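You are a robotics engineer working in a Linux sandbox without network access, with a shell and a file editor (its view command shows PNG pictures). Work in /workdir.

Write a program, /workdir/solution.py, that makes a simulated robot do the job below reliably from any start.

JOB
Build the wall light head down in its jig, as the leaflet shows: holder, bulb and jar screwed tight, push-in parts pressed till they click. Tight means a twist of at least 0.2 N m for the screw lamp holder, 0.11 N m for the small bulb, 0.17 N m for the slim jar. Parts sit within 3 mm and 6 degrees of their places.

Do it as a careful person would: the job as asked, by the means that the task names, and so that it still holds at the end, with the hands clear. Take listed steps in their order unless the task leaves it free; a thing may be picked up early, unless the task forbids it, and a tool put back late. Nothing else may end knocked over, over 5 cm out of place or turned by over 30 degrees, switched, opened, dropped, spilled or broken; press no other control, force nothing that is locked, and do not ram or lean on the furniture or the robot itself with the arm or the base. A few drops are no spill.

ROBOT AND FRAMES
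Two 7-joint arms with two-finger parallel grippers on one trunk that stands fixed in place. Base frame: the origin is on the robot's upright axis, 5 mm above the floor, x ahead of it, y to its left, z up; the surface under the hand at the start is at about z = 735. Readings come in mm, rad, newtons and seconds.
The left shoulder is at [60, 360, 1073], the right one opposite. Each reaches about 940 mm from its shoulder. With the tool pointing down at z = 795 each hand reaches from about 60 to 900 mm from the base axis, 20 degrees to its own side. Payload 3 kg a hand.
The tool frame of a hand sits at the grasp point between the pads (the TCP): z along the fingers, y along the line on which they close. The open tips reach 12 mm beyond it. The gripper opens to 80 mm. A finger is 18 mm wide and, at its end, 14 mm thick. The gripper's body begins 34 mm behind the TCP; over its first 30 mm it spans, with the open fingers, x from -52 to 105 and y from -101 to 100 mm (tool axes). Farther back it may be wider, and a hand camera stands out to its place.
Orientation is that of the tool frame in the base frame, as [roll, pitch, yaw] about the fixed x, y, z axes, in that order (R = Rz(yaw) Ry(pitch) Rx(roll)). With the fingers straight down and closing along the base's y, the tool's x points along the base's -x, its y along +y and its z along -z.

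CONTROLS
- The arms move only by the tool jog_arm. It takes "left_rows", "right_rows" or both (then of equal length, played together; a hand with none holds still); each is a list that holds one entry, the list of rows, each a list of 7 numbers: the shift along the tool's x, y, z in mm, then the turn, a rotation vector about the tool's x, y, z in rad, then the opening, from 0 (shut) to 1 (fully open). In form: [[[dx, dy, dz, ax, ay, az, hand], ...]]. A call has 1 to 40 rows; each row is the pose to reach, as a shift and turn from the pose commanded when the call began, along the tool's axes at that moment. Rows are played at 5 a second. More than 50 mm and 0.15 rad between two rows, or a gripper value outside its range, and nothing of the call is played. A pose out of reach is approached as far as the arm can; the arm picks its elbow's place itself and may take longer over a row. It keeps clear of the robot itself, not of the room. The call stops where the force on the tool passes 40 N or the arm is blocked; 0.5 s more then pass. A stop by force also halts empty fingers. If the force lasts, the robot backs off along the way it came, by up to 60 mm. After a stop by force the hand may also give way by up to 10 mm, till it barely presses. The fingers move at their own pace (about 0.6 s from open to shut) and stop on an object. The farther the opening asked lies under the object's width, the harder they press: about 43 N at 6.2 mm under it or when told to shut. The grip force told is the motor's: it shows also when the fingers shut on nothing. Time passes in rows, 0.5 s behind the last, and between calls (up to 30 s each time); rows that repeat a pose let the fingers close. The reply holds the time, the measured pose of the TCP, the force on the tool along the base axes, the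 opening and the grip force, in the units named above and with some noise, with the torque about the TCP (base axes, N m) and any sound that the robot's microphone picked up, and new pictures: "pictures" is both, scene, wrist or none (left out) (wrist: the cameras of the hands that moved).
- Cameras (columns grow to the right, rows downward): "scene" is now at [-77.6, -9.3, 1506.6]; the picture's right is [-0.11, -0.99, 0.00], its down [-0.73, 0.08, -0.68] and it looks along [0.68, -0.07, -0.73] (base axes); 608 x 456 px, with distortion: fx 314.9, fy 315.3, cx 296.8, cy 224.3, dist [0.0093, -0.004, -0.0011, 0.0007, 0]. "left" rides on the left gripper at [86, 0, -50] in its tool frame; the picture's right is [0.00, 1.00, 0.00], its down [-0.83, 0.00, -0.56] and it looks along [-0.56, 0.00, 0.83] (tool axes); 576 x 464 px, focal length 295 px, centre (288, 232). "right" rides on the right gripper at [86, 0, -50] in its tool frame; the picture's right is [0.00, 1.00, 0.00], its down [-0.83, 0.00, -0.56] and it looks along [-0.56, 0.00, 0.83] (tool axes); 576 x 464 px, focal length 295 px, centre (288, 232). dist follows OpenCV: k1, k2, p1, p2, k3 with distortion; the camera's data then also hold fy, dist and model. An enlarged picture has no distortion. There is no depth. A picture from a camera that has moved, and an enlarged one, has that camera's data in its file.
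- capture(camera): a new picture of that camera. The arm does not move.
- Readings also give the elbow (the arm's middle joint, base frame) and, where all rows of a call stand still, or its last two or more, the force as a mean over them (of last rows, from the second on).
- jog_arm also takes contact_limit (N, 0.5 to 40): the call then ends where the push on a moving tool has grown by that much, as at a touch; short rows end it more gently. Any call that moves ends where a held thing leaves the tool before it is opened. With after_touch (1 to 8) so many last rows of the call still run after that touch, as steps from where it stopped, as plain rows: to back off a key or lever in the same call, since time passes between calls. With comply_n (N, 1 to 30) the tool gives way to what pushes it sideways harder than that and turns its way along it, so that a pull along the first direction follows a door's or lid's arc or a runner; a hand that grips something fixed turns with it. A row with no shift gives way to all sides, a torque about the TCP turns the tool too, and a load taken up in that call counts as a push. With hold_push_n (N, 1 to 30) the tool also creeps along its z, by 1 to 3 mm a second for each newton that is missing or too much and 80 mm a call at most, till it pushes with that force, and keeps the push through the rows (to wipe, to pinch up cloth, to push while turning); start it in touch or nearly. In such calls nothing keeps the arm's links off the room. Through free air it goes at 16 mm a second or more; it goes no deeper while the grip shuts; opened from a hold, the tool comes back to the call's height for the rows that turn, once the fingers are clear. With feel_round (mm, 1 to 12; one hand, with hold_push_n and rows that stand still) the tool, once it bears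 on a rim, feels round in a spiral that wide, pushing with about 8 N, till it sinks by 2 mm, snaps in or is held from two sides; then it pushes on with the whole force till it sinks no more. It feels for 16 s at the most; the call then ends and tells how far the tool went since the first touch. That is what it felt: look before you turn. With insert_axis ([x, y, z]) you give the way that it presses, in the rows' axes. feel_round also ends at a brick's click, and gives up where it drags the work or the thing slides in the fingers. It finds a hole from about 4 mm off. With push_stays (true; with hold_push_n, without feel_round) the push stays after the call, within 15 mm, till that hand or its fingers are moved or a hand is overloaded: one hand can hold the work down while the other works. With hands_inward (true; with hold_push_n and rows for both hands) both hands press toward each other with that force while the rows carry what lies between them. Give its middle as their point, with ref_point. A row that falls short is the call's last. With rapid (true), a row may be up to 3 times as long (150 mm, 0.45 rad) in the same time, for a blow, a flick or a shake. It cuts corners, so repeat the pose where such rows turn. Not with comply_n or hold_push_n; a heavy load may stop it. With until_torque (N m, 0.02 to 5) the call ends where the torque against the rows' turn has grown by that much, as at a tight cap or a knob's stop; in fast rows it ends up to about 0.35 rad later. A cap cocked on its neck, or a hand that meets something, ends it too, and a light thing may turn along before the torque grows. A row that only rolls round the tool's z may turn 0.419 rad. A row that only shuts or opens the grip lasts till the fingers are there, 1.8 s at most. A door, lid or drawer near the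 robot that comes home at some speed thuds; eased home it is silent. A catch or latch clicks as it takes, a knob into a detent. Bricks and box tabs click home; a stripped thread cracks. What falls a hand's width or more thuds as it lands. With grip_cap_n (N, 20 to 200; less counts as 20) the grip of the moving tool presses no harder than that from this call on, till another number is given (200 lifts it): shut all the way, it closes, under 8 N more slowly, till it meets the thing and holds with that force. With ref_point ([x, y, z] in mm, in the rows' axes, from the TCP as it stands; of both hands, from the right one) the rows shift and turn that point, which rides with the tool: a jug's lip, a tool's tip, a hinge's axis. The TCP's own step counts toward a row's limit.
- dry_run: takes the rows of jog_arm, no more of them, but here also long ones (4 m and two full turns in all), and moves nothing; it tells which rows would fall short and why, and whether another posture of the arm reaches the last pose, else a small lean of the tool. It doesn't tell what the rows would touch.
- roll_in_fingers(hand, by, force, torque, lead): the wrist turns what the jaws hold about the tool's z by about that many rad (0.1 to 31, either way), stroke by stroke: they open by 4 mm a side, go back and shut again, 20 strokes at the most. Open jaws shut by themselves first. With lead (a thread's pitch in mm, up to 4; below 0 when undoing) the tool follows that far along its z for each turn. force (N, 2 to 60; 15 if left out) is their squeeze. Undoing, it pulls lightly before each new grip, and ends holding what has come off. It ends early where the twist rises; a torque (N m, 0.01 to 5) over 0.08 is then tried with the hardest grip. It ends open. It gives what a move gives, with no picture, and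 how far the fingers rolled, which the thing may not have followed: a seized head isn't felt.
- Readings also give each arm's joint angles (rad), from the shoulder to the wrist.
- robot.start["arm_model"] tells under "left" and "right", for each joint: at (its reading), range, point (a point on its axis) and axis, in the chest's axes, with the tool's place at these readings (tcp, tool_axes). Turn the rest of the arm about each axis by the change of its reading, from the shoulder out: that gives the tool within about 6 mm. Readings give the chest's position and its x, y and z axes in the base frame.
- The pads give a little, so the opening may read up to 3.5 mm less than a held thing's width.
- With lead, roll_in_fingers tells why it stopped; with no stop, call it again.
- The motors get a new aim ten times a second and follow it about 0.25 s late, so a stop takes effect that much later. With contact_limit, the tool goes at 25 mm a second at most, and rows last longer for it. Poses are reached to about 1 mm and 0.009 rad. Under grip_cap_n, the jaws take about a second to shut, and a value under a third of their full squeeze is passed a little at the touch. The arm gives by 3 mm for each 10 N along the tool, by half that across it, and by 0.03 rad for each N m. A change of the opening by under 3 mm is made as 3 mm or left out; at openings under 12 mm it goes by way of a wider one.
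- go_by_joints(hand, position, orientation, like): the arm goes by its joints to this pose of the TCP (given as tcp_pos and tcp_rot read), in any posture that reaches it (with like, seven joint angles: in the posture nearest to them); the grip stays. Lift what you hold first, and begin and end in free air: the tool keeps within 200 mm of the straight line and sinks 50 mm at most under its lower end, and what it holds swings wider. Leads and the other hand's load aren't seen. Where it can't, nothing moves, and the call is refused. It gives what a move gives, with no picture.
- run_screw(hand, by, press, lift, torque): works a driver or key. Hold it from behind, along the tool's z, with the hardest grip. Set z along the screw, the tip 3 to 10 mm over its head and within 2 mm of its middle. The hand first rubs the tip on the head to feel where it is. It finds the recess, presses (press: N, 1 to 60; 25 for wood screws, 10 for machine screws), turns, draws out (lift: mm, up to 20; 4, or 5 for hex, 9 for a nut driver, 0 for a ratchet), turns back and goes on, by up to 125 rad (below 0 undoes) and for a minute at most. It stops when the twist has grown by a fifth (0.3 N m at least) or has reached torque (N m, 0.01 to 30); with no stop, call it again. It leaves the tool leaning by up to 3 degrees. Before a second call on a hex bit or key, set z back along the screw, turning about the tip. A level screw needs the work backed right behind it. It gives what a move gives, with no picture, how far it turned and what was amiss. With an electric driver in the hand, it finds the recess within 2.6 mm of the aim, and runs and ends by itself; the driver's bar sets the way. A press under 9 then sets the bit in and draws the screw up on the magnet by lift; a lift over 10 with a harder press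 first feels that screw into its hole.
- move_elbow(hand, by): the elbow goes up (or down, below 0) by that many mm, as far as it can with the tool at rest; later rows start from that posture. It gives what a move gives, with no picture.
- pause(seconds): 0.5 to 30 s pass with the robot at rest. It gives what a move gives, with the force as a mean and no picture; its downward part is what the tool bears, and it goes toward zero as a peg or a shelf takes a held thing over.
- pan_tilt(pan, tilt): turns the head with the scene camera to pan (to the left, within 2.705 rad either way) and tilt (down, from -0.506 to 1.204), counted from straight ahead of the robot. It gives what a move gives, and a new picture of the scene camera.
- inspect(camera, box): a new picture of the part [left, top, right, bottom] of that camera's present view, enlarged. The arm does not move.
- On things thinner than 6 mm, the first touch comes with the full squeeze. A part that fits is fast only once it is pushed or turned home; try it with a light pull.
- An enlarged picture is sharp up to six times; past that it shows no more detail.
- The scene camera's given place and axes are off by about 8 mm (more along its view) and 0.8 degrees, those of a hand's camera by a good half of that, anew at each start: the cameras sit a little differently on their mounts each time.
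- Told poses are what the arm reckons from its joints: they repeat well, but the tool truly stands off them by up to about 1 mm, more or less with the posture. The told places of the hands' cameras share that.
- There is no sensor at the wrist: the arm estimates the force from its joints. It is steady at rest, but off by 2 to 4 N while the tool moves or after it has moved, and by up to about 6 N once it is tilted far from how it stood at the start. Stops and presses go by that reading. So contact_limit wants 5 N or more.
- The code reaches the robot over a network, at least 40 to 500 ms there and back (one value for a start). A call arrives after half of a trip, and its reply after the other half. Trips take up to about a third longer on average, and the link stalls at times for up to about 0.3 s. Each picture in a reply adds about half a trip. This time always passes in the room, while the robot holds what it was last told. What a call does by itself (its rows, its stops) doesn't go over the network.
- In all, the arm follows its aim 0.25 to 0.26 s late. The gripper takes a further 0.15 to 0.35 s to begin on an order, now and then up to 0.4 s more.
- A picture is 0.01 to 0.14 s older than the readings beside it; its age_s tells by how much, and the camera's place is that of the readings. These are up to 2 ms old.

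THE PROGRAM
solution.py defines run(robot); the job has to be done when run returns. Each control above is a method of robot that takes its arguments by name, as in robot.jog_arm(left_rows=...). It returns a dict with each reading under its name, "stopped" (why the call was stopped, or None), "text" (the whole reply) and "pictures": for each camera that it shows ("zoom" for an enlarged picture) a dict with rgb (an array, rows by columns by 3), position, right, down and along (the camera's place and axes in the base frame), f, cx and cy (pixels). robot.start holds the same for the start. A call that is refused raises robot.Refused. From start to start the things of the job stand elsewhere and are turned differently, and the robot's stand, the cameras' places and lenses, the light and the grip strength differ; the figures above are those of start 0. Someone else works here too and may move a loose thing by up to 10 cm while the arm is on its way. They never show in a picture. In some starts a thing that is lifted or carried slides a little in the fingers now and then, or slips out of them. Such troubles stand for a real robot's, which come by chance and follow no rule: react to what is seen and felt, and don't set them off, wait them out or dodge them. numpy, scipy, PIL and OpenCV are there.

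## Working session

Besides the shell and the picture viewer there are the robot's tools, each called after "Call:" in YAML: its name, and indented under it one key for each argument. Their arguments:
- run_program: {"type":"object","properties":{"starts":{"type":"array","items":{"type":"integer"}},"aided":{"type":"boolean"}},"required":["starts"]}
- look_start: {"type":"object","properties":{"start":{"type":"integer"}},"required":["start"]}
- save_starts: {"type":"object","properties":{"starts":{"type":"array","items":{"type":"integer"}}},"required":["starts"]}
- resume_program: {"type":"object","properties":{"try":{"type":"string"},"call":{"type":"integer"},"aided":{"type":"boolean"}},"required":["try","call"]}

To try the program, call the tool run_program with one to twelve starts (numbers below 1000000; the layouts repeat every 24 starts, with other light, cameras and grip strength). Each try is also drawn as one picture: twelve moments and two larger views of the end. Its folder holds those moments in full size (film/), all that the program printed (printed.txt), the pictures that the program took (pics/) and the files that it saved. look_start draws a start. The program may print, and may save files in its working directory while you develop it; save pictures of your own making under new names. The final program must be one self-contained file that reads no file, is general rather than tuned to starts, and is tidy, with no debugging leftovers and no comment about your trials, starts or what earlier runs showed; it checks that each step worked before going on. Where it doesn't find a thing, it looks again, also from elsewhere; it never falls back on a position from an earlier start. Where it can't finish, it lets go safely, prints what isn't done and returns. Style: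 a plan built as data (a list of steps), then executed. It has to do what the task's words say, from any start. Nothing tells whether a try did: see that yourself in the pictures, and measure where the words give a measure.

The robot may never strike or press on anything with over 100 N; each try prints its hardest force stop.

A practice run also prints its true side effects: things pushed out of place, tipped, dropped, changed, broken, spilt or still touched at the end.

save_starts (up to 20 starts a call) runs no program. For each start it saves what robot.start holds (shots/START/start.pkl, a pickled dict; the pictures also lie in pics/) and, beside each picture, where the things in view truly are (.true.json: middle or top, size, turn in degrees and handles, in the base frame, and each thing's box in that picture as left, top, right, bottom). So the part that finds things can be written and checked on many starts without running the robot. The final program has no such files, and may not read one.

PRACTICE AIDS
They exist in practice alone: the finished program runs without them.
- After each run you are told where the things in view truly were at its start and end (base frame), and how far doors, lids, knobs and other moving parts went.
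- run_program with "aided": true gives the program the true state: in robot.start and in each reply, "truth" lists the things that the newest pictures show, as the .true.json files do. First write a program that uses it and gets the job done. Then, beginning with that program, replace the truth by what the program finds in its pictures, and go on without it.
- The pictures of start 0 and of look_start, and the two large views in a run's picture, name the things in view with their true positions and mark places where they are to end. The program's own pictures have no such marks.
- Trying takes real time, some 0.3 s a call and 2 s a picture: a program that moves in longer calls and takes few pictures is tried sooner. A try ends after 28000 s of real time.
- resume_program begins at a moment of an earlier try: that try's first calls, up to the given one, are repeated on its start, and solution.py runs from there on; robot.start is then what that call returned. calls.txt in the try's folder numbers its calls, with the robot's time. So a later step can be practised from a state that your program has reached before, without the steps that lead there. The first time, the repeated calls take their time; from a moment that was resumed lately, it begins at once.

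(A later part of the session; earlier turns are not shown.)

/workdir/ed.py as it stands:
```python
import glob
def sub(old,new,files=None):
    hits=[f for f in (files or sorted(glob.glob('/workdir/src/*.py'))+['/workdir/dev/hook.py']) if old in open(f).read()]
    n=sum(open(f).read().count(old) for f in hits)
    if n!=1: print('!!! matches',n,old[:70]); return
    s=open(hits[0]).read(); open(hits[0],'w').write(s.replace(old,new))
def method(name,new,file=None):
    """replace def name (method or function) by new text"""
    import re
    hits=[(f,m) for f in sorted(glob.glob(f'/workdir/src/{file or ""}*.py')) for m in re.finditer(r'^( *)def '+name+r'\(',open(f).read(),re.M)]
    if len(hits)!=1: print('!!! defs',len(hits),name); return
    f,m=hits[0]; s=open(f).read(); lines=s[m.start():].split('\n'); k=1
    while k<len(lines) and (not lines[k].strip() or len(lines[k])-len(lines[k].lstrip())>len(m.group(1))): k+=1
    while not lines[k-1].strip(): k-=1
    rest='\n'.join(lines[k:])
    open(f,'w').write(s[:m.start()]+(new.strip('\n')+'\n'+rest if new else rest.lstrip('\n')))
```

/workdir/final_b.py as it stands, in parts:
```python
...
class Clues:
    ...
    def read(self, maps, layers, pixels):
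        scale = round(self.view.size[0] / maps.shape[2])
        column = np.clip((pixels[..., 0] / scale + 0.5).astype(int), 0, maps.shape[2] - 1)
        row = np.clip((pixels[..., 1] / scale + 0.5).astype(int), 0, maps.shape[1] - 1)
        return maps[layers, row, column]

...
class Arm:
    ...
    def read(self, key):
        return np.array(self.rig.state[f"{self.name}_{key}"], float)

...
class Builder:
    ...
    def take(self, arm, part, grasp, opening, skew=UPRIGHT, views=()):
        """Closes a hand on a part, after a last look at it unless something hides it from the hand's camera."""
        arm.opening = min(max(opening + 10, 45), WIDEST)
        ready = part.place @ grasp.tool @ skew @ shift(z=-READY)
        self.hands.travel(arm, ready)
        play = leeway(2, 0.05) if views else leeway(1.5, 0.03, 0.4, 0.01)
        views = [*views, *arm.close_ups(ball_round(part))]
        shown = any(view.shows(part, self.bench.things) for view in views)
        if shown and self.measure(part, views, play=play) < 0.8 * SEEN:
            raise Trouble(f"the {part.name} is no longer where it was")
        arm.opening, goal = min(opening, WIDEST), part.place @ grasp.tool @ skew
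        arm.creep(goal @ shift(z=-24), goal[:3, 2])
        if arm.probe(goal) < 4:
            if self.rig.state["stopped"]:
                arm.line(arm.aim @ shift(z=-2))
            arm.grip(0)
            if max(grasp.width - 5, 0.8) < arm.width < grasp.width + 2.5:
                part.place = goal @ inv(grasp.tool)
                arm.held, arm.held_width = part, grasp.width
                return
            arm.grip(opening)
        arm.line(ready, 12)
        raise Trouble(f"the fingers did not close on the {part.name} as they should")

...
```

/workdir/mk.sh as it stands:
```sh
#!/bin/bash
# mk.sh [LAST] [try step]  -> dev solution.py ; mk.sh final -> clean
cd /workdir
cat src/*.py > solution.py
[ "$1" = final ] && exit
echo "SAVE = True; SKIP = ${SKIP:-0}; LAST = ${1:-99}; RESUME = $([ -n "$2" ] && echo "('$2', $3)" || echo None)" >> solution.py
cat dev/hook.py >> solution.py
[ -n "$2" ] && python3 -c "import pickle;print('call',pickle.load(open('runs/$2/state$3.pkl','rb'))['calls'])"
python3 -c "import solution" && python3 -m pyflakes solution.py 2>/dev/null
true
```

```bash
cd /workdir && cat src/00_head.py src/20_parts.py src/25_plan.py src/60_bench.py
```

```text
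"""Builds the wall light head down in its jig, in the order of the leaflet.

Lengths are in mm, angles in rad, and a pose is a 4 x 4 matrix in the base frame.
"""
import itertools
from collections import namedtuple
from contextlib import suppress

import cv2
import numpy as np
from scipy.spatial import ConvexHull
from scipy.spatial.transform import Rotation

cv2.setNumThreads(1)

PI = np.pi
DEG = PI / 180
X, Y, Z = np.eye(3)


class Trouble(Exception):
    """A step did not work out as it was tried."""


class Dropped(Trouble):
    """A part is no longer in the hand."""


class Shifted(Trouble):
    """The jig no longer stands where it did."""


class Stuck(Trouble):
    """Trying again would not help."""


MISHAPS = (Trouble, ValueError, LookupError, cv2.error)  # the others come of pictures that show too little


# ---------------------------------------------------------------- poses

def unit(v):
    v = np.asarray(v, float)
    return v / np.maximum(np.linalg.norm(v, axis=-1, keepdims=True), 1e-12)


def norm(v):
    return float(np.linalg.norm(v))


def pose(position=(0, 0, 0), axes=None):
    out = np.eye(4)
    out[:3, 3] = position
    if axes is not None:
        out[:3, :3] = axes[:3, :3]
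    return out


def shift(x=0.0, y=0.0, z=0.0):
    return pose((x, y, z))


def turn(vector):
    return pose(axes=cv2.Rodrigues(np.asarray(vector, float))[0])


def turn_about(point, vector):
    return pose(point) @ turn(vector) @ pose(-np.asarray(point))


def rotvec(frame):
    return Rotation.from_matrix(frame[..., :3, :3]).as_rotvec()


def swing(a, b):
    """The shortest rotation vector that takes direction a to direction b."""
    axis = np.cross(a, b)
    return unit(axis) * np.arctan2(norm(axis), np.dot(a, b))


def inv(frame):
    return pose(-frame[:3, :3].T @ frame[:3, 3], frame[:3, :3].T)


def apply(frame, points):
    return np.asarray(points, float) @ frame[:3, :3].T + frame[:3, 3]


def gap(a, b):
    """Distance and angle between two poses."""
    return norm(a[:3, 3] - b[:3, 3]), norm(rotvec(inv(a) @ b))


def between(a, b, share):
    axes = a @ turn(share * rotvec(inv(a) @ b))
    return pose(a[:3, 3] + share * (b[:3, 3] - a[:3, 3]), axes)


def heading(frame):
    return np.arctan2(frame[1, 0], frame[0, 0])


def wrap(angle, period=2 * PI):
    return (angle + period / 2) % period - period / 2


DOWN = turn(PI * Y)


# ---------------------------------------------------------------- the kit, each part as it stands in the jig

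POST = [(0, 18), (4, 18), (4, 96), (2, 98), (0, 98)]
BOARD = 9.0
PLATFORMS = {"jig": 18.0, "left board": BOARD, "right board": BOARD}
SHAPES = {
    "jig": Shape(Block(STEEL, (-80, 100), (-70, 70), (2.3, 10)), Block(WOOD, (-78, 98), (-68, 68), (10, 18)),
                 tube(WHITE, 42.3, 44.4, 18, 58), *fence(WOOD, (-7.4, 7.4), (-7.4, 7.4), (18, 36), 8.8),
                 Lathe(WOOD, POST, (66.8, 39.8)), Lathe(WOOD, POST, (66.8, -39.8)), step=4),
    "leaflet": Shape(Block(WHITE, (0, 3), (-210, 210), (0, 297)), step=12),
    "left board": Shape(Block(WOOD, (-75, 195), (-237, 73), (-BOARD, 0)), tube(WHITE, 42.3, 44.4, 0, 40),
                        tube(WOOD, 7.5, 15, 0, 16, (140, -195)), step=4),
    "right board": Shape(Block(WOOD, (-234, 36), (-135, 175), (-BOARD, 0)),
                         *fence(WOOD, (0, 12.7), (-51, 51), (0, 20), 8),
                         *fence(WOOD, (-206.6, -191.4), (-112.4, -91.2), (0, 10), 8),
                         *fence(WOOD, (-151.6, -136.4), (-112.4, -91.2), (0, 10), 8),
                         tube(WOOD, 6.1, 13, 0, 11.3, (-84, -100)), tube(WOOD, 3.5, 11, 0, 16, (-24, -100)), step=4),
    "hood": Shape(Lathe(BLACK, [(0, 24), (8, 24), (62, 50), (62, 52), (0, 52)]),
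                  Lathe(STEEL, [(0, 52), (4.9, 52), (4.9, 148.5), (3.7, 150), (0, 150)]),
                  Block(BLACK, (-7, 7), (-7, 7), (1.6, 27)), Block(BLACK, (-5.5, 5.5), (-5.5, 5.5), (0, 1.6)),
                  step=2.5),
    "disc": Shape(Lathe(WHITE, [(5.6, 0), (40.5, 0), (41.9, 1.5), (41.9, 4.6), (40.5, 6), (13, 6), (13, 20),
                                (6.8, 20), (5.6, 19)]), marks=[Mark(5.6, 19)]),
    "spacer": Shape(Lathe(GREY, [(6.8, 0), (9.95, 0), (9.95, 44), (6.8, 44), (5.6, 43), (5.6, 1)]),
                    marks=[Mark(5.6, 43)], step=1.5),
    "lid": Shape(Lathe(BRASS, [(6.2, 0.2), (25.9, 0.2), (25.9, 15), (24, 15), (23, 14), (23, 3), (6.2, 3)]),
                 marks=[Mark(23, 14), Mark(22.9, 3.6), Mark(6.2, 3), Mark(6.2, 0.2, (0, -1)), Mark(25.9, 3, (1, 0))]),
    "holder": Shape(Lathe(WHITE, [(6.7, 0.1), (13.5, 0.1), (13.5, 36.9), (8.8, 36.9), (7.3, 35.5), (7.3, 18),
                                  (5.3, 18), (5.3, 1.5)]), step=1.5,
                    marks=[Mark(7.3, 35.5), Mark(8.8, 36.9), Mark(5.3, 1.5, (0, -1)), Mark(13.5, 13.85, (1, 0))]),
    "sleeve": Shape(Lathe(RED, [(15.3, 0.1), (18, 0.1), (18, 21.9), (15.3, 21.9), (14.2, 21), (14.2, 1)])),
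    "pipe": Shape(tube(BLACK, 42.9, 44.9, 0, 110), *fence(BLACK, (49.4, 89.3), (-32.3, 32.3), (0, 40), 2.7),
                  Block(BLACK, (43, 47), (-35, 35), (0, 40)), Block(BLACK, (49.4, 89.3), (-32.3, 32.3), (0, 22)),
                  *both_sides(BLACK, (89, 92), (35, 41), (0, 37)), *both_sides(BLACK, (28, 43), (32, 35), (0, 40)),
                  *both_sides(BLACK, (37, 43), (22, 32), (0, 40)),
                  Block(WHITE, (49.4, 61.2), (-32.3, 32.3), (22, 32)),
                  Block(WHITE, (75.8, 89.3), (-32.3, 32.3), (22, 32)),
                  Block(WHITE, (61.2, 75.8), (-4.7, 4.7), (22, 32)),
                  *both_sides(WHITE, (61.2, 75.8), (25.3, 32.3), (22, 32)), step=3),
    "connector": Shape(Block(WHITE, (-7, 7), (-10, 10), (2, 31)), Block(WHITE, (-5.6, 5.6), (-8.6, 8.6), (0, 2)),
                       *both_sides(ORANGE, (-5.6, 5.6), (1.3, 8.2), (31, 33.8)), step=1.2),
    "cover": Shape(Block(BLACK, (-22, 22), (-35, 35), (6, 28.1)), *both_sides(BLACK, (-18, 18), (29, 31), (0, 6)),
                   Lathe(BLACK, [(6.1, 28.1), (9.4, 28.1), (9.4, 40), (7.1, 40), (6.1, 39.2)], (0, -14)),
                   marks=[Mark(3.4, 28.1, at=(11, 19))]),
    "grommet": Shape(Lathe(GREY, [(0, 0), (4.4, 0), (5.5, 0.9), (5.5, 10), (9, 10), (9, 20), (5, 26), (0, 26)]),
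                     marks=[Mark(2.8, 26)], step=1),
    "plate": Shape(Block(BLACK, (9, 12), (-50, 50), (0, 100)), Block(BLACK, (-12, 9), (9, 29), (63, 68)),
                   *both_sides(BLACK, (1.4, 9), (42, 46), (0, 40)), *both_sides(BLACK, (1.4, 4.9), (36.5, 42), (0, 40)),
                   marks=[Mark(3.8, 68, at=(-3, 19))], step=3),
    "pin": Shape(Lathe(WHITE, [(0, 0), (1.8, 0), (3, 1.2), (3, 15), (7, 15), (7, 27), (6, 28), (0, 28)]), step=1),
    "bulb": Shape(Lathe(STEEL, [(0, 0), (3, 0), (6.7, 5), (6.7, 20), (0, 20)]),
                  Lathe(WHITE, [(0, 20), (8.3, 20), (15.6, 36), (15.6, 48), (14.8, 52.5), (11.5, 57.5), (6.2, 61),
                                (0, 62)]), step=1.5),
    "jar": Shape(Lathe(GLASS, [(0, 0), (22, 0), (22, 16), (26, 22), (26, 92), (23.3, 94.5), (0, 94.5)])),
    "collar": Shape(Lathe(BLACK, [(39, 0), (41, 0), (42.4, 2), (42.4, 7), (47, 7), (47, 10.3), (30, 10.3), (30, 24.6),
                                  (27.2, 24.6), (27.2, 7.5), (39, 7.5)])),
}
LEAFLET_STAND = Shape(Block(WHITE, (-8, 150), (-220, 220), (-12, 302)), step=12)

# How things may lie about, in the order in which they are looked for.
UPRIGHT, FLAT, UPSIDE_DOWN = pose(), turn(PI / 2 * X), turn(PI * X)
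ATTITUDES = {
    "jig": [UPRIGHT], "leaflet": [turn(0.51 * Y)], "hood": [UPRIGHT], "pipe": [UPRIGHT], "left board": [UPRIGHT],
    "right board": [UPRIGHT], "plate": [UPRIGHT], "disc": [UPRIGHT], "collar": [UPRIGHT], "cover": [UPRIGHT],
    "lid": [UPRIGHT], "sleeve": [UPRIGHT, FLAT], "bulb": [UPRIGHT, turn(78 * DEG * X)], "holder": [UPRIGHT, FLAT],
    "spacer": [UPRIGHT, FLAT], "connector": [UPRIGHT, FLAT, turn(PI / 2 * Y)],
    "grommet": [UPRIGHT, FLAT], "pin": [UPRIGHT, FLAT, UPSIDE_DOWN], "jar": [UPRIGHT, FLAT],
}
TWO_ENDED = ("spacer", "sleeve")
# The least turn about its axis after which a part is the same, and the least after which it looks much the same.
SYMMETRY = {"hood": PI / 2, "connector": PI}
LIKENESS = {"pipe": 8 * DEG, "connector": PI / 4, "cover": PI / 2, "plate": PI}
JAR_BARREL = 57 * Z  # the middle of the part of the jar that shows best


def twins(thing, upturned=True):
    """The poses in which a thing looks much as it does in its present one."""
    whole = SYMMETRY.get(thing.name, 2 * PI)
    least = LIKENESS.get(thing.name, whole)
    turns = [spin * Z for spin in np.arange(least, whole - 0.01, least)]
    if upturned and thing.name not in (*TWO_ENDED, "hood"):
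        turns += [PI * X, PI * Y] if thing.name in ("cover", "plate") else [PI * X]
    pivots = [thing.shape.core]
    if thing.name == "jar" and abs(thing.place[2, 2]) < 0.5:
        pivots.append(JAR_BARREL)
    return [thing.place @ turn_about(pivot, vector) for pivot in pivots for vector in turns]


# ---------------------------------------------------------------- the plan

# The part goes to the point at of its host. It is lined up at each of the offsets via on the way there, engages at
# the height entry, may be let go to slide the last fall by itself, and is pushed or screwed home over the last bite.
Step = namedtuple("Step", "part host at via entry fall bite torque lead", defaults=[0, 0, 0, 0])
PLAN = [
    Step("hood", "jig", (0, 0, 18.3), [(0, 0, 78), (0, 0, 47)], 17.7),
    Step("disc", "hood", (0, 0, 52), [(0, 0, 107)], 98, fall=50),
    Step("spacer", "hood", (0, 0, 72), [(0, 0, 86)], 78, fall=6),
    Step("disc", "hood", (0, 0, 116), [(0, 0, 43)], 34, fall=3),
    Step("lid", "hood", (0, 0, 136), [(0, 0, 22)], 14, fall=3),
    Step("holder", "hood", (0, 0, 139), [(0, 0, 20)], 11, bite=10, torque=0.2, lead=1.5),
    Step("sleeve", "holder", (0, 0, 0), [(0, 0, 45)], 37, fall=28),
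    Step("pipe", "hood", (0, 0, 52), [(0, 0, 130), (0, 0, 80)], 70, fall=10),
    Step("connector", "pipe", (68.5, 15, 22), [(5, 0, 22)], 10, fall=6, bite=4),
    Step("connector", "pipe", (68.5, -15, 22), [(5, 0, 22)], 10, fall=10, bite=4),
    Step("cover", "pipe", (69.4, 0, 34), [(16, 0, 33), (0, 0, 27)], 6, fall=3, bite=4),
    Step("grommet", "cover", (0, -14, 30), [(0, 0, 18)], 10, bite=6),
    Step("plate", "pipe", (83.3, 0, 0), [(3, 0, 68), (3, 0, 45)], 37, fall=3),
    Step("pin", "plate", (-3, 19, 53), [(0, 0, 23)], 15, fall=9, bite=8),
    Step("bulb", "holder", (0, 0, 18), [(0, 0, 27)], 19, bite=12, torque=0.11, lead=2.8),
    Step("jar", "lid", (0, 0, 3), [(0, 0, 88), (0, 0, 32)], 12, bite=10, torque=0.17, lead=3),
    Step("collar", "pipe", (0, 0, 103), [(0, 0, 86)], 72, fall=28, bite=6),
]


# ---------------------------------------------------------------- what is where

FIXTURES = {"jig": leeway(10, 0.15, 5, 0.001), "leaflet": leeway(15, 0.15, 4, 0.03),
            "left board": leeway(15, 0.15, 0.05, 0.0003), "right board": leeway(15, 0.15, 0.05, 0.0003)}
LOOSE = leeway(4, 0.15)
PAIRS = ("disc", "connector")
CRADLED = ("hood", "plate")
# Where things are looked for: the middle of the area from the jig, and its reach along x and y.
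WHOLE_TABLE = ((-30, 0, 0), (340, 640))
AREAS = {"leaflet": ((300, 0, 0), (150, 260)),
         "left board": ((-30, 300, 0), (225, 225)), "right board": ((-30, -300, 0), (225, 225))}
TABLE = Shape(Block(WOOD, (250, 1100), (-900, 900), (-60, 0)), step=400)
# From the jig, which stands in the middle of the table: the wall at its left end and the side table at its right end.
SURROUNDINGS = Shape(Block(GREY, (-900, 900), (690, 1200), (0, 1200)),
                     Block(WHITE, (-300, 900), (-1200, -720), (0, 200)), step=900)


class Bench:
    """The table and the things on it, as far as the cameras have shown them."""

    def __init__(self):
        self.things, self.stack = [], []
        self.height = 735.0
        self.middle = np.zeros(3)  # where the jig was first seen

    def named(self, *names):
        return [thing for thing in self.things if thing.name in names]

    @property
    def jig(self):
        return self.things[0]

    @property
    def boards(self):
        return self.named("left board", "right board")

    @property
    def surroundings(self):
        return [Thing("surroundings", SURROUNDINGS, pose(self.middle))] if self.stack else []

    def besides(self, *things):
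        """The table and all that is on it and round it, but for the given things."""
        return [Thing("table", TABLE, shift(z=self.height)), *self.surroundings,
                *(thing for thing in self.things if thing not in things)]

    def brink(self, point):
        """How far a point lies beyond the nearest platform's edge, the way out over that edge, and its height."""
        edges = [(np.inf, X, 0.0)]
        for platform in self.named(*PLATFORMS):
            local, box = apply(inv(platform.place), point)[:2], platform.shape.boxes[0, :2]
            over = np.concatenate([box[:, 0] - local, local - box[:, 1]])
            edges.append((over.max(), platform.place[:3, :3] @ [-X, -Y, X, Y][over.argmax()], PLATFORMS[platform.name]))
        return min(edges, key=lambda edge: edge[0])

    def teeters(self, part):
        """Whether a part lies on the very edge of a platform, from where it could roll away."""
        beyond, _, rise = self.brink(apply(part.place, part.shape.centre))
        lowest = apply(part.place, part.shape.points)[:, 2].min()
        return (part.shape.round and abs(part.place[2, 2]) < 0.5 and beyond > -min(part.shape.radius / 4, 8)
                and lowest > self.height + rise - 2.5)

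    def spots(self):
        """Where parts can be laid down: on the boards, and on the table between them."""
        on_boards = [apply(board.place, (x, y, 0)) for board in self.boards for x, y in itertools.product(
            *(spread(low + 45, high - 45, 30) for low, high in board.shape.boxes[0, :2]))]
        back, middle, _ = self.jig.middle
        front = min([spot[0] for spot in on_boards], default=back)
        return on_boards, np.array(list(itertools.product(spread(front, back, 30), middle + spread(-180, 180, 30),
                                                          [self.height])))

    def grounds(self, shape, middle, reach, cell):
        """Frames of the surfaces in each cell: the table, a platform, or the slope from its edge down."""
        frames = []
        for x, y in itertools.product(*(at + spread(-far, far, cell) for at, far in zip(middle, reach))):
            beyond, out, rise = self.brink((x, y, self.height))
            if beyond > -cell / 2:
                frames.append(shift(x, y, self.height))
            if beyond < cell / 2:
                frames.append(shift(x, y, self.height + rise))
            elif self.things and len(self.boards) < 2:
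                frames.append(shift(x, y, self.height + BOARD))
            if abs(beyond - shape.radius / 3) < (cell + shape.radius) / 2:
                slope = turn(min(0.4, 0.8 * rise / shape.radius) * np.cross(Z, out))
                frames.append(shift(x, y, self.height + 0.67 * rise) @ slope)
        return np.array(frames)

    def find(self, name, clues, middle, reach, fallen=False, hints=(), faint=False):
        """Adds the likeliest such thing within reach (along x and y) of middle, if it is likely enough."""
        shape = SHAPES[name]
        cell = np.clip(1.3 * shape.radius, 40, 150)
        for clue in clues:
            clue.leave_out(self.things, self.height)
            if shape.colour == GLASS:
                clue.mark_glass(self.named(*PLATFORMS), self.height)
        grounds = self.grounds(shape, middle, reach, cell)
        if name in FIXTURES:
            grounds = grounds[grounds[:, 2, 3] == self.height]
        guesses = candidates(clues, shape, tumbled(shape) if fallen else ATTITUDES[name], grounds, cell, self.things)
        merit, place = likeliest(clues, name, [*guesses, *hints], self.things, FIXTURES.get(name, LOOSE))
        found = merit > (0.35 if name == "jig" else 0.12 if faint or name in FIXTURES else 0.27)
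        if found:
            self.things.append(Thing(name, LEAFLET_STAND if name == "leaflet" else shape, place))
        return found

    def begin(self, clues):
        """Begins the map afresh with the jig; tells whether it shows."""
        self.things = []
        if self.find("jig", clues, (620, 0), (250, 300)):
            self.stack, self.middle = [self.jig], self.jig.place[:3, 3]
        return bool(self.things)

    def find_stack(self, clues):
        """Finds the jig again near where it stood, and moves all that is on it along."""
        known, jig = self.things, self.jig
        self.things = [thing for thing in known if thing not in self.stack]
        if self.find("jig", clues, jig.middle, (150, 150), hints=[jig.place]):
            change = self.things[-1].place @ inv(jig.place)
            for thing in self.stack:
                thing.place = change @ thing.place
        self.things = known

    def calibrate(self, clues, things, reaches):
        """Finds how the cameras truly sit on the hands, from things seen in many postures; returns how well."""
        views = [clue.view for clue in clues]
        free = {thing: FIXTURES.get(thing.name, LOOSE) for thing in things}
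        free.update({view.mount: leeway(8, 0.02) for view in views})
        if max(reaches) < 4:
            free.update({view.slack: SLACK for view in views})
        shares = fit(views, things, free, self.things, reaches)
        self.height = self.jig.place[2, 3]
        return shares[0]

    def pin_down_jig(self, clues, needed):
        """Fits the jig and the cameras to all overviews; tells whether the needed share of its outline was found."""
        rough = self.jig.place
        for way in (0 * X, X, -X, Y, -Y, Z, -Z):
            self.jig.place = pose(30 * way) @ rough
            fit([clue.view for clue in clues], [self.jig], {self.jig: FIXTURES["jig"]}, reaches=(30, 24, 18, 14, 10))
            if self.calibrate(clues, [self.jig], (16, 12, 9, 7, 5, 12, 9, 7, 5, 4, 3, 2)) > needed:
                return True
            for clue in clues:
                clue.view.mount.place = pose()
        self.jig.place, self.height = rough, rough[2, 3]
        return False

    def lacks(self, name):
        return len(self.named(name)) < 1 + (name in PAIRS)

    def take_stock(self, clues, names, **how):
        """Looks in the overviews for such things, all over the table."""
        for name in names:
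            offset, reach = AREAS.get(name, WHOLE_TABLE)
            while self.lacks(name) and self.find(name, clues, self.middle + offset, reach, **how):
                pass

    def map_out(self, clues):
        """Calibrates the cameras finely on the jig and the large parts, then finds all the rest."""
        self.calibrate(clues, [self.jig], (2, 1.5, 1))
        self.middle = self.jig.place[:3, 3]
        self.take_stock(clues, ["leaflet", "hood", "pipe", "disc"])
        self.calibrate(clues, self.named("jig", "hood", "pipe", "disc"), (3, 2, 1.5, 1))
        self.take_stock(clues, ATTITUDES)
        self.take_stock(clues, ATTITUDES, faint=True)  # better to keep clear of a doubtful part than to overlook it

    def map_again(self, clues, missing):
        """Finds the loose parts afresh, and the missing one in whatever way it lies."""
        self.things = [thing for thing in self.things if thing in self.stack or thing.name in FIXTURES]
        self.take_stock(clues, ATTITUDES)
        self.take_stock(clues, [missing], fallen=True)
```

```bash
cd /workdir && cat src/80_grasp.py
```

```text
# ---------------------------------------------------------------- choosing grasps

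# tool is the pose of the TCP in the part's frame; spare is the most that each finger may stand off before closing.
Grasp = namedtuple("Grasp", "tool width cost spare", defaults=[0, 7])
ALL_ROUND = np.arange(24) * PI / 12
CLOSING_Y, CLOSING_X = (0, PI), (PI / 2, -PI / 2)
TILTS = np.array([0, 8, -8, 16, -16, 24, -24, 32]) * DEG


def from_top(width, tip, spins=ALL_ROUND, tilts=TILTS, at=(0, 0), cost=0.0):
    """Grasps along a part's axis, with the fingertips at the height tip."""
    return [Grasp(shift(*at, tip + 6 * np.cos(tilt) + 9 * abs(np.sin(tilt))) @ turn(spin * Z) @ turn(tilt * Y) @ DOWN
                  @ shift(z=-6), width, cost + 3 * abs(tilt)) for spin in spins for tilt in tilts]


def from_side(width, height, depth, spins=ALL_ROUND, cost=0.0, rolls=(0, PI), tilts=(0, 0.25, -0.25, 0.55)):
    """Grasps across a part's axis, which lies depth beyond the TCP; unrolled, the camera is at the part's lower end."""
    return [Grasp(shift(z=height) @ turn(spin * Z) @ turn(-PI / 2 * Y) @ DOWN @ turn(roll * Z) @ turn(tilt * Y)
                  @ shift(z=-depth), width, cost + 2 * abs(tilt))
            for spin, roll, tilt in itertools.product(spins, rolls, tilts)]


def by_ends(length, depth, spins=ALL_ROUND):
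    return from_side(length, length / 2, depth, spins, 0.5, CLOSING_X)


def by_wall(width, tip, radius, bearings=ALL_ROUND[::2], cost=0.0, spare=7):
    """Grasps from the top with one finger inside a ring."""
    return [grasp._replace(tool=turn(bearing * Z) @ grasp.tool, spare=spare)
            for bearing in bearings for grasp in from_top(width, tip, CLOSING_X, TILTS[:5], (radius, 0), cost)]


def flipped(grasps):
    """The same grasps from below, for a part that has fallen on its head."""
    return [grasp._replace(tool=UPSIDE_DOWN @ grasp.tool, cost=grasp.cost + 2) for grasp in grasps]


GRASPS = {
    "hood": from_top(9.8, 124) + from_top(9.8, 137, cost=1) + from_side(9.8, 120, 5, rolls=[PI], tilts=(0, -0.25)),
    "disc": from_top(26, 8) + flipped([grasp._replace(tool=turn(spin * Z) @ grasp.tool) for spin in ALL_ROUND[::2]
                                       for grasp in from_top(76, -9, CLOSING_Y, [0], (27, 0))]),
    "spacer": from_top(20, 35) + from_side(20, 10, 5) + from_side(20, 34, 5),
    "lid": (from_top(51.8, 2.5) + from_top(51.8, 8, cost=1) + by_wall(4.7, 6, 23.5, cost=2)
            + flipped(from_top(51.8, -10)) + from_side(51.8, 5, 5)),
    "holder": (from_top(27, 19) + from_side(27, 6, 4) + from_side(27, 2, 8, cost=0.5) + from_side(27, 18, 6)
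               + from_side(27, 33, 8) + by_ends(37, 6) + flipped(from_top(27, -15))),
    "sleeve": by_wall(7, 12, 14.5, spare=4.5) + by_ends(22, 24.5),
    "pipe": (by_wall(3, 97, 43.4, [0]) + by_wall(3, 95, 43.4, ALL_ROUND[3::3], cost=1.5)
             + flipped(by_wall(3, -15, 43.4, [2, -2]))
             + [grasp._replace(tool=shift(69) @ grasp.tool)
                for grasp in from_side(40, 20, 30, CLOSING_X, 0, CLOSING_X, (0, 0.25, -0.25))]),
    "connector": (from_top(20, 22, CLOSING_Y) + from_top(20, 26.5, CLOSING_Y, cost=0.3)
                  + [grasp for height, cost in ((6, 0), (0, 0.5), (16, 0), (28, 0.5)) for higher in (0, 1)
                     for grasp in from_side(20, height, 7 + 3.5 * higher, CLOSING_Y, cost + higher)
                     + from_side(14, height, 5 + 5.5 * higher, CLOSING_X, cost + higher)]
                  + by_ends(34, 7, CLOSING_X + CLOSING_Y) + flipped(from_top(14, -14, CLOSING_X))),
    "cover": (from_top(70, 18, CLOSING_Y) + from_top(18.8, 29.5, at=(0, -14), cost=1)
              + flipped(from_top(44, -18, CLOSING_X) + from_top(70, -18, CLOSING_Y))
              + from_side(70, 12, 6, CLOSING_Y) + from_side(44, 12, 18, CLOSING_X)),
    "grommet": (from_top(18, 12) + from_side(11, -2, 6) + from_side(11, -2, 9, cost=0.5)
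                + from_side(18, 15, 7) + from_side(18, 22, 9, cost=0.5) + by_ends(26, 8) + flipped(from_top(11, -7))),
    "plate": (from_top(3, 82, CLOSING_X, at=(10.5, 10)) + from_top(3, 82, CLOSING_X, at=(10.5, -35), cost=1)
              + [grasp._replace(tool=shift(y=19) @ grasp.tool)
                 for grasp in from_side(5, 65.5, 8, CLOSING_Y, 0, CLOSING_X) if grasp.tool[0, 2] > 0]),
    "pin": (from_top(14, 20) + from_side(6, 3, 7) + from_side(6, 3, 9.5, cost=0.5) + from_side(6, -1.5, 8, cost=1)
            + from_side(14, 21, 8) + from_side(14, 30, 9, cost=0.5) + by_ends(28, 8) + flipped(from_top(6, -11))),
    "bulb": (from_top(31.2, 34) + from_side(13.4, 10, 4) + from_side(13.4, 7, 8, cost=0.5)
             + from_side(31.2, 42, 5)),
    "jar": (from_top(52, 73) + flipped(from_top(44, -14))
            + [grasp for height, depth, cost in ((48, 4, 0), (32, 6, 0.5), (80, 6, 0.5))
               for grasp in from_side(52, height, depth, cost=cost, tilts=(0, 0.25, -0.25))]),
    "collar": from_top(60, 12.5) + flipped(by_wall(21.3, -14, 36.4)),
}
# Where the fingertips press on a part, and how far apart they are.
PRESSES = {
    "hood": from_top(0, 150),
    "disc": from_top(14, 20),
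    "spacer": from_top(13, 44),
    "lid": from_top(36, 15),
    "sleeve": from_top(30, 22),
    "pipe": from_top(76, 110),
    "plate": from_top(0, 100, at=(10.5, 0)),
    "connector": from_top(0, 34, CLOSING_Y + CLOSING_X),
    "cover": from_top(0, 28.1, at=(0, 12)),
    "grommet": from_top(0, 26),
    "pin": from_top(0, 28),
    "collar": [grasp for grasp in from_side(65, 18.8, 12, tilts=(0.25, -0.25, 0.42, -0.42)) if grasp.tool[2, 2] < 0],
}
SKEWS = [turn_about(6 * Z, (lean, 0, yaw)) for lean, yaw in
         ((0, 0.22), (0, -0.22), (0, 0.45), (0, -0.45), (0.22, 0), (-0.22, 0))]
READY = 40.0  # how far short of a grasp the hand stops for a last look
SHOVE = 60.0  # how far a part is pushed to get at it
TOPPLING = ("hood", "plate", "grommet", "pin", "bulb")

Way = namedtuple("Way", "cost arm tool detail")
NO_WAY = Way(np.inf, None, None, None)


def cheapest(ways):
    return min(ways, key=lambda way: way.cost, default=NO_WAY)


def spins_of(part):
    return ALL_ROUND if part.shape.round else np.arange(0, 6.2, SYMMETRY.get(part.name, 2 * PI))


def effort(arm, tools, way=None):
    """What it costs an arm to reach each tool pose, and the pose beside it that way gives."""
    postures, cost = arm.chain.solve(tools)
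    if way:
        cost = np.maximum(cost, arm.chain.track([way(tool) for tool in tools], postures, 10)[1])
    for shunned in arm.shunned:
        apart = np.linalg.norm(np.subtract(tools, shunned) / (0.5, 0.5, 0.5, 100), axis=(1, 2))
        cost += 2 * np.maximum(1 - apart / 1.5, 0)
    return postures, cost


class Planner:
    """Finds the ways to bring one part to its home: directly, or from hand to hand."""

    def __init__(self, hands, part, home, step, obstacles):
        self.hands, self.rig, self.bench = hands, hands.rig, hands.bench
        self.part, self.home, self.step, self.obstacles = part, home, step, obstacles
        self.known = {}

    def remembered(self, method, arm, grasp):
        likeness = grasp.tool[2] if self.part.shape.round else grasp.tool.ravel()
        key = (method, arm, grasp.width, *np.round(likeness, 2))
            self.known[key] = method(arm, grasp).cost

    def delivery(self, arm, grasp):
        """The tool's pose with the part at home, and how far above that the hand has to let go."""
        if grasp.tool[2, 2] > -0.7:
            return NO_WAY
        tools = [self.home @ turn(spin * Z) @ grasp.tool for spin in spins_of(self.part)]
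        costs = effort(arm, tools, lambda tool: shift(z=self.step.via[0][2] + 40) @ tool)[1]
        costs += 4 * (self.step.torque > 0 and grasp.tool[2, 2] > -0.995)
        best = NO_WAY
        for k in costs.argsort():
            early = 0.0
            while early <= self.step.fall and costs[k] + 0.2 * early < best.cost:
                hand = hand_at(shift(z=early) @ tools[k], grasp.width + 4)
                room = room_between(hand, self.bench.stack, 4)
                if room > -0.3:
                    cost = (costs[k] + 0.2 * early + 0.2 * (4 - room) + 4 * max(0.9 - room, 0)
                            + 0.4 * (6 - room_between(hand[2:], self.bench.stack, 6)))
                    best = cheapest([best, Way(cost, arm, tools[k], early)])
                if room > 0.9:
                    break
                early += max(0.5, 1 - room)
        return best

    def partners(self, giver, grasp):
        """The grasps with which the other hand can take the part over and deliver it, the best first."""

        def shut_and_open(hold, spare):
            return hand_at(hold.tool, hold.width - 1)[:2] + hand_at(hold.tool, hold.width + spare)

        giving, ways = shut_and_open(grasp, 8), []
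        for other in GRASPS[self.part.name]:
            cost = other.cost + self.remembered(self.delivery, giver.other, other)
            ways.append(Way(cost + 1.5 - abs(other.tool[:3, 1] @ grasp.tool[:3, 1]), giver.other, None, other))
        for way in sorted(ways, key=lambda way: way.cost):
            if np.isfinite(way.cost):
                taking = shut_and_open(way.detail, 12)
                if room_between(giving, taking, 2) > 1.5 and room_between(giving[-1:], taking[-1:], 5) >= 5:
                    yield way

    def partner(self, giver, grasp):
        return next(self.partners(giver, grasp), NO_WAY)

    def hand_over(self, giver, grasp):
        """Where the giving hand holds the part out, and the grasp of the taking one."""
        jig, best = self.bench.jig.place[:3, 3], NO_WAY
        for partner in itertools.islice(self.partners(giver, grasp), 3):
            link = inv(grasp.tool) @ partner.detail.tool
            apex = turn(swing(unit(Z + link[:3, 2] - 0.01 * X), -Z))
            apex = turn((giver.side * PI / 2 - np.arctan2(-apex[1, 2], -apex[0, 2])) * Z) @ apex
            tools = np.array([pose((x, y, jig[2] + z), turn(yaw * Z) @ turn(lean * Y) @ apex)
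                              for x, y, z, yaw, lean in itertools.product(
                                  jig[0] + np.array([-90, -30, 30]), (-240, -120, 0, 120, 240), (110, 180, 260, 340),
                                  (-0.5, 0, 0.5), (0, 0.5, -0.5, 1.3, -1.3))])
            giving, costs = effort(giver, tools)
            taking, more = effort(giver.other, tools @ link, lambda tool: tool @ shift(z=-60))
            nearness = np.maximum(1 - np.linalg.norm(tools[:, :2, 3] - jig[:2], axis=1) / 170, 0)
            costs = partner.cost + (costs + more) / 2 + (tools[:, 2, 3] - jig[2]) / 200 + 6 * nearness
            for k in costs.argsort():
                if costs[k] < best.cost:
                    bodies = [hand_at(tool, 50) + arm.links(tool, joints) for arm, tool, joints in
                              ((giver, tools[k], giving[k]), (giver.other, tools[k] @ link, taking[k]))]
                    if (room_between(bodies[0] + bodies[1], self.obstacles, 25) >= 25
                            and all(room_between(one, other[3:], 50) >= 50 for one, other in (bodies, bodies[::-1]))):
                        best = Way(costs[k], giver, tools[k], partner.detail)
        return best

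    def onward(self, arm, grasp):
        """What it costs to go on from a grasp: to deliver, to hand over, or to put the part down and take it anew."""
        if "best" not in self.known:
            self.known["best"] = min(self.remembered(self.delivery, *pair)
                                     for pair in itertools.product(self.rig.arms, GRASPS[self.part.name]))
        direct = self.remembered(self.delivery, arm, grasp)
        if np.isfinite(direct):
            return direct
        return min(3 + self.remembered(self.partner, arm, grasp), self.known["best"] + 9 + self.part.shape.radius / 10)

    def free_spots(self, arm, spots):
        """Those of the spots that an arm reaches and where there is room for the part, the handiest first."""
        ring = np.array([outward(bearing, 0) for bearing in ALL_ROUND])
        area = np.vstack([ring * r + 6 * Z for r in spread(0, max(self.part.shape.radius, 36), 6)])
        spots = [spot for spot in spots if min(thing.distance(area + spot, 3) for thing in self.obstacles) >= 3
                 and effort(arm, [pose(spot + 100 * Z, DOWN)])[1][0] < 3]
        return sorted(spots, key=lambda spot: max(norm(spot - each.chain.points[0]) for each in self.rig.arms)
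                      - 3 * min(thing.distance(spot[None] + 70 * Z, 70) for thing in self.obstacles))

    def put_down(self, arm, grasp):
        """The tool's pose for laying the part on a free spot, from which it can be taken better."""
        shape = self.part.shape
        rests = [(0, min((resting(shape, attitude @ turn(spin * Z)) for spin in spins_of(self.part)),
                         key=lambda rest: rest[2] @ grasp.tool[:, 2])) for attitude in ATTITUDES[self.part.name]
                 if attitude is not UPRIGHT or self.part.name not in TOPPLING]
        if self.part.name not in CRADLED:
            rests.append((100, resting(shape, DOWN @ pose(axes=inv(grasp.tool)))))
        on_boards, on_table = (self.free_spots(arm, spots) for spots in self.bench.spots())
        ways = []
        for spot, (cost, rest), yaw in itertools.product(on_boards[:12:3] + on_table[:9:3], rests, ALL_ROUND[::4]):
            place = pose(spot) @ turn(yaw * Z) @ rest
            tool = place @ grasp.tool
            if tool[2, 2] < -0.8 and room_between(hand_at(shift(z=4) @ tool, grasp.width + 10), self.obstacles, 3) > 2:
                cost = (cost or min(self.pick(place).cost, 100)) + 1.5 * (spot[2] < self.bench.height + 1)
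                ways.append(Way(cost + effort(arm, [tool])[1][0], arm, tool, None))
        return cheapest(ways)

    def finishing(self, grasps):
        """The easiest of the grasps on the part where it stands in the stack."""
        tools = [self.part.place @ grasp.tool for grasp in grasps]
        ways = [Way(cost + grasp.cost, arm, tool, grasp) for arm in self.rig.arms
                for grasp, tool, cost in zip(grasps, tools, effort(arm, tools, lambda tool: shift(z=50) @ tool)[1])]
        best = NO_WAY
        for way in sorted(ways, key=lambda way: way.cost):
            if way.cost < best.cost:
                lowest = shift(z=min(self.home[2, 3] - self.part.place[2, 3], 0)) @ way.tool
                room = room_between(hand_at(lowest, way.detail.width + 4 * (self.step.torque > 0)), self.obstacles, 4)
                best = cheapest([best, way._replace(cost=way.cost + 0.3 * (4 - room) ** 2)])
        return best

    def room_for(self, tool, opening, needed):
        """The least room on the hand's way down to a grasp; the fingertips may come nearer to the ground."""
        room = 4.0
        for back, up in ((4, 0), (0, 0), (15, 0), (READY, 0), (READY, 30), (READY, 70), (READY, 120), (READY, 170)):
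            if room > needed:
                hand = hand_at(shift(z=up) @ tool @ shift(z=-back), opening)
                room = min(room, room_between(hand, self.obstacles, 4) + 2 * (back == 0))
        return room

    def spares_forearm(self, way):
        (joints,), _ = way.arm.chain.solve(way.tool)
        return room_between(way.arm.links(way.tool, joints), self.obstacles, 5) > 0

    def pick(self, place, skews=(UPRIGHT,)):
        """The best way to take the part from a place; a hand that comes askew turns the part as it closes."""
        options = [(grasp, skew) for grasp in GRASPS[self.part.name] for skew in skews
                   if (place @ grasp.tool @ skew)[2, 2] < -0.75]
        tools = [place @ grasp.tool @ skew for grasp, skew in options]
        ways = []
        for arm in self.rig.arms if options else ():
            crowding = max(0, 400 - abs(place[1, 3] - self.hands.parking(arm.other)[1, 3])) ** 3 / 2e6
            _, costs = effort(arm, tools, lambda at: at @ shift(z=-READY))
            for (grasp, skew), tool, cost in zip(options, tools, costs):
                if np.isfinite(cost):
                    cost += crowding + grasp.cost + 4 * (1 + tool[2, 2]) + 12 * (3 - np.trace(skew[:3, :3]))
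                    ways.append(Way(cost + self.onward(arm, grasp), arm, tool, (grasp, skew)))
        best = NO_WAY
        for way in sorted(ways, key=lambda way: way.cost):
            grasp, skew = way.detail
            for spare in sorted({2.5, 4.5, grasp.spare}) if way.cost < best.cost and self.spares_forearm(way) else ():
                opening = min((grasp.width + 18 * norm(skew[1, ::2])) / skew[1, 1] + 2 * spare, WIDEST)
                needed = max(4 - np.sqrt((best.cost - way.cost) / 0.5), -1)
                room = self.room_for(way.tool, opening, needed)
                if room <= needed:
                    break
                cost = way.cost + 0.5 * (4 - room) ** 2 + 0.2 * (7 - spare)
                best = cheapest([best, Way(cost, way.arm, way.tool, (grasp, opening, skew))])
        return best

    def best_pick(self):
        way = self.pick(self.part.place)
        if way.cost > self.known.get("best", 0) + 9:
            way = cheapest([way, self.pick(self.part.place, SKEWS)])
        return way

    def shove(self):
        """Where shut fingers come down beside a part that cannot be grasped, and the shift that pushes it free."""
        part, ways = self.part, []
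        points = apply(part.place, part.shape.points) - part.middle
        for out in (outward(bearing, 0) for bearing in ALL_ROUND[::2]):
            track = [part.at(pose(far * out + 5 * Z) @ part.place) for far in np.linspace(15, SHOVE, 4)]
            if room_between(track, self.obstacles, 1) > 0:
                behind = part.middle + ((points @ out).min() - 22) * out
                tools = np.array([pose(behind + height * Z) @ turn(spin * Z) @ turn(tilt * Y) @ DOWN
                                  for height in (points[:, 2].min() + 18, max(points[:, 2].max() + 2, 18))
                                  for spin in ALL_ROUND[::2] for tilt in (0, 0.35, -0.35)])
                afterwards = min(self.pick(pose(SHOVE * out) @ part.place).cost, 100 + 5 * out[0])
                for arm in self.rig.arms:
                    costs = np.maximum(effort(arm, tools)[1], effort(arm, pose(SHOVE * out) @ tools)[1])
                    ways += [Way(cost + afterwards, arm, tool, (SHOVE + 8) * out) for cost, tool in zip(costs, tools)]
        for way in sorted(ways, key=lambda way: way.cost):
            if (np.isfinite(way.cost) and self.spares_forearm(way)
                    and all(self.room_for(pose(share * way.detail) @ way.tool, 0, 3) > 3 for share in (0, 0.5, 1))):
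                return way
        return NO_WAY
```

```bash
cd /workdir && for f in runs/04[5-9]_*/log.txt runs/03[0-5]_*/log.txt; do grep -B1 -E "grip (left|right) 0 ->" $f | grep -E "#" | grep -v move_elbow | cut -c1-220 | sed "s|^|$f |"; done | head -20
```

```text
runs/049_start154/log.txt 1074     # jog_arm right {} STOP stopped in row 1 (right hand): the force on the tool passed its limit at 40 N (the readings are from after the stop); the commanded pose is now the measured one  F [-0.5 -2.2  1. ] w 2.60
```

```bash
cd /workdir && python3 - <<'E'
exec(open('ed.py').read())
sub('''            if max(grasp.width - 5, 0.8) < arm.width < grasp.width + 2.5:''','''            if not self.rig.state["stopped"] and max(grasp.width - 5, 0.8) < arm.width < grasp.width + 2.5:''')
E
./mk.sh final; cp solution.py final_c.py; diff final_b.py solution.py; python3 -c "import solution"; awk 'length>120' solution.py | wc -l; tail -22 solution.py
```

```text
2006c2006
<             if max(grasp.width - 5, 0.8) < arm.width < grasp.width + 2.5:
---
>             if not self.rig.state["stopped"] and max(grasp.width - 5, 0.8) < arm.width < grasp.width + 2.5:
0
            if not all(self.is_safe(step, part) for part in self.loose(step.part)):
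                self.persist(step, lambda: self.make_safe(step))


def run(robot):
    builder, steps = Builder(robot), list(PLAN)
    try:
        builder.look_about()
        while steps:
            builder.tidy_up()
            builder.carry_out(steps[0])
            del steps[0]
        print("The wall light is built.")
    except MISHAPS as trouble:
        print(f"Stopped: {trouble}. Not done: {', '.join(step.part for step in steps)}.")
    for arm in builder.rig.arms:
        try:
            if arm.held:
                builder.put_away(steps[0], arm)
            builder.hands.park(arm)
        except MISHAPS as trouble:
            print(f"The {arm.name} hand is not clear: {trouble}.")
```

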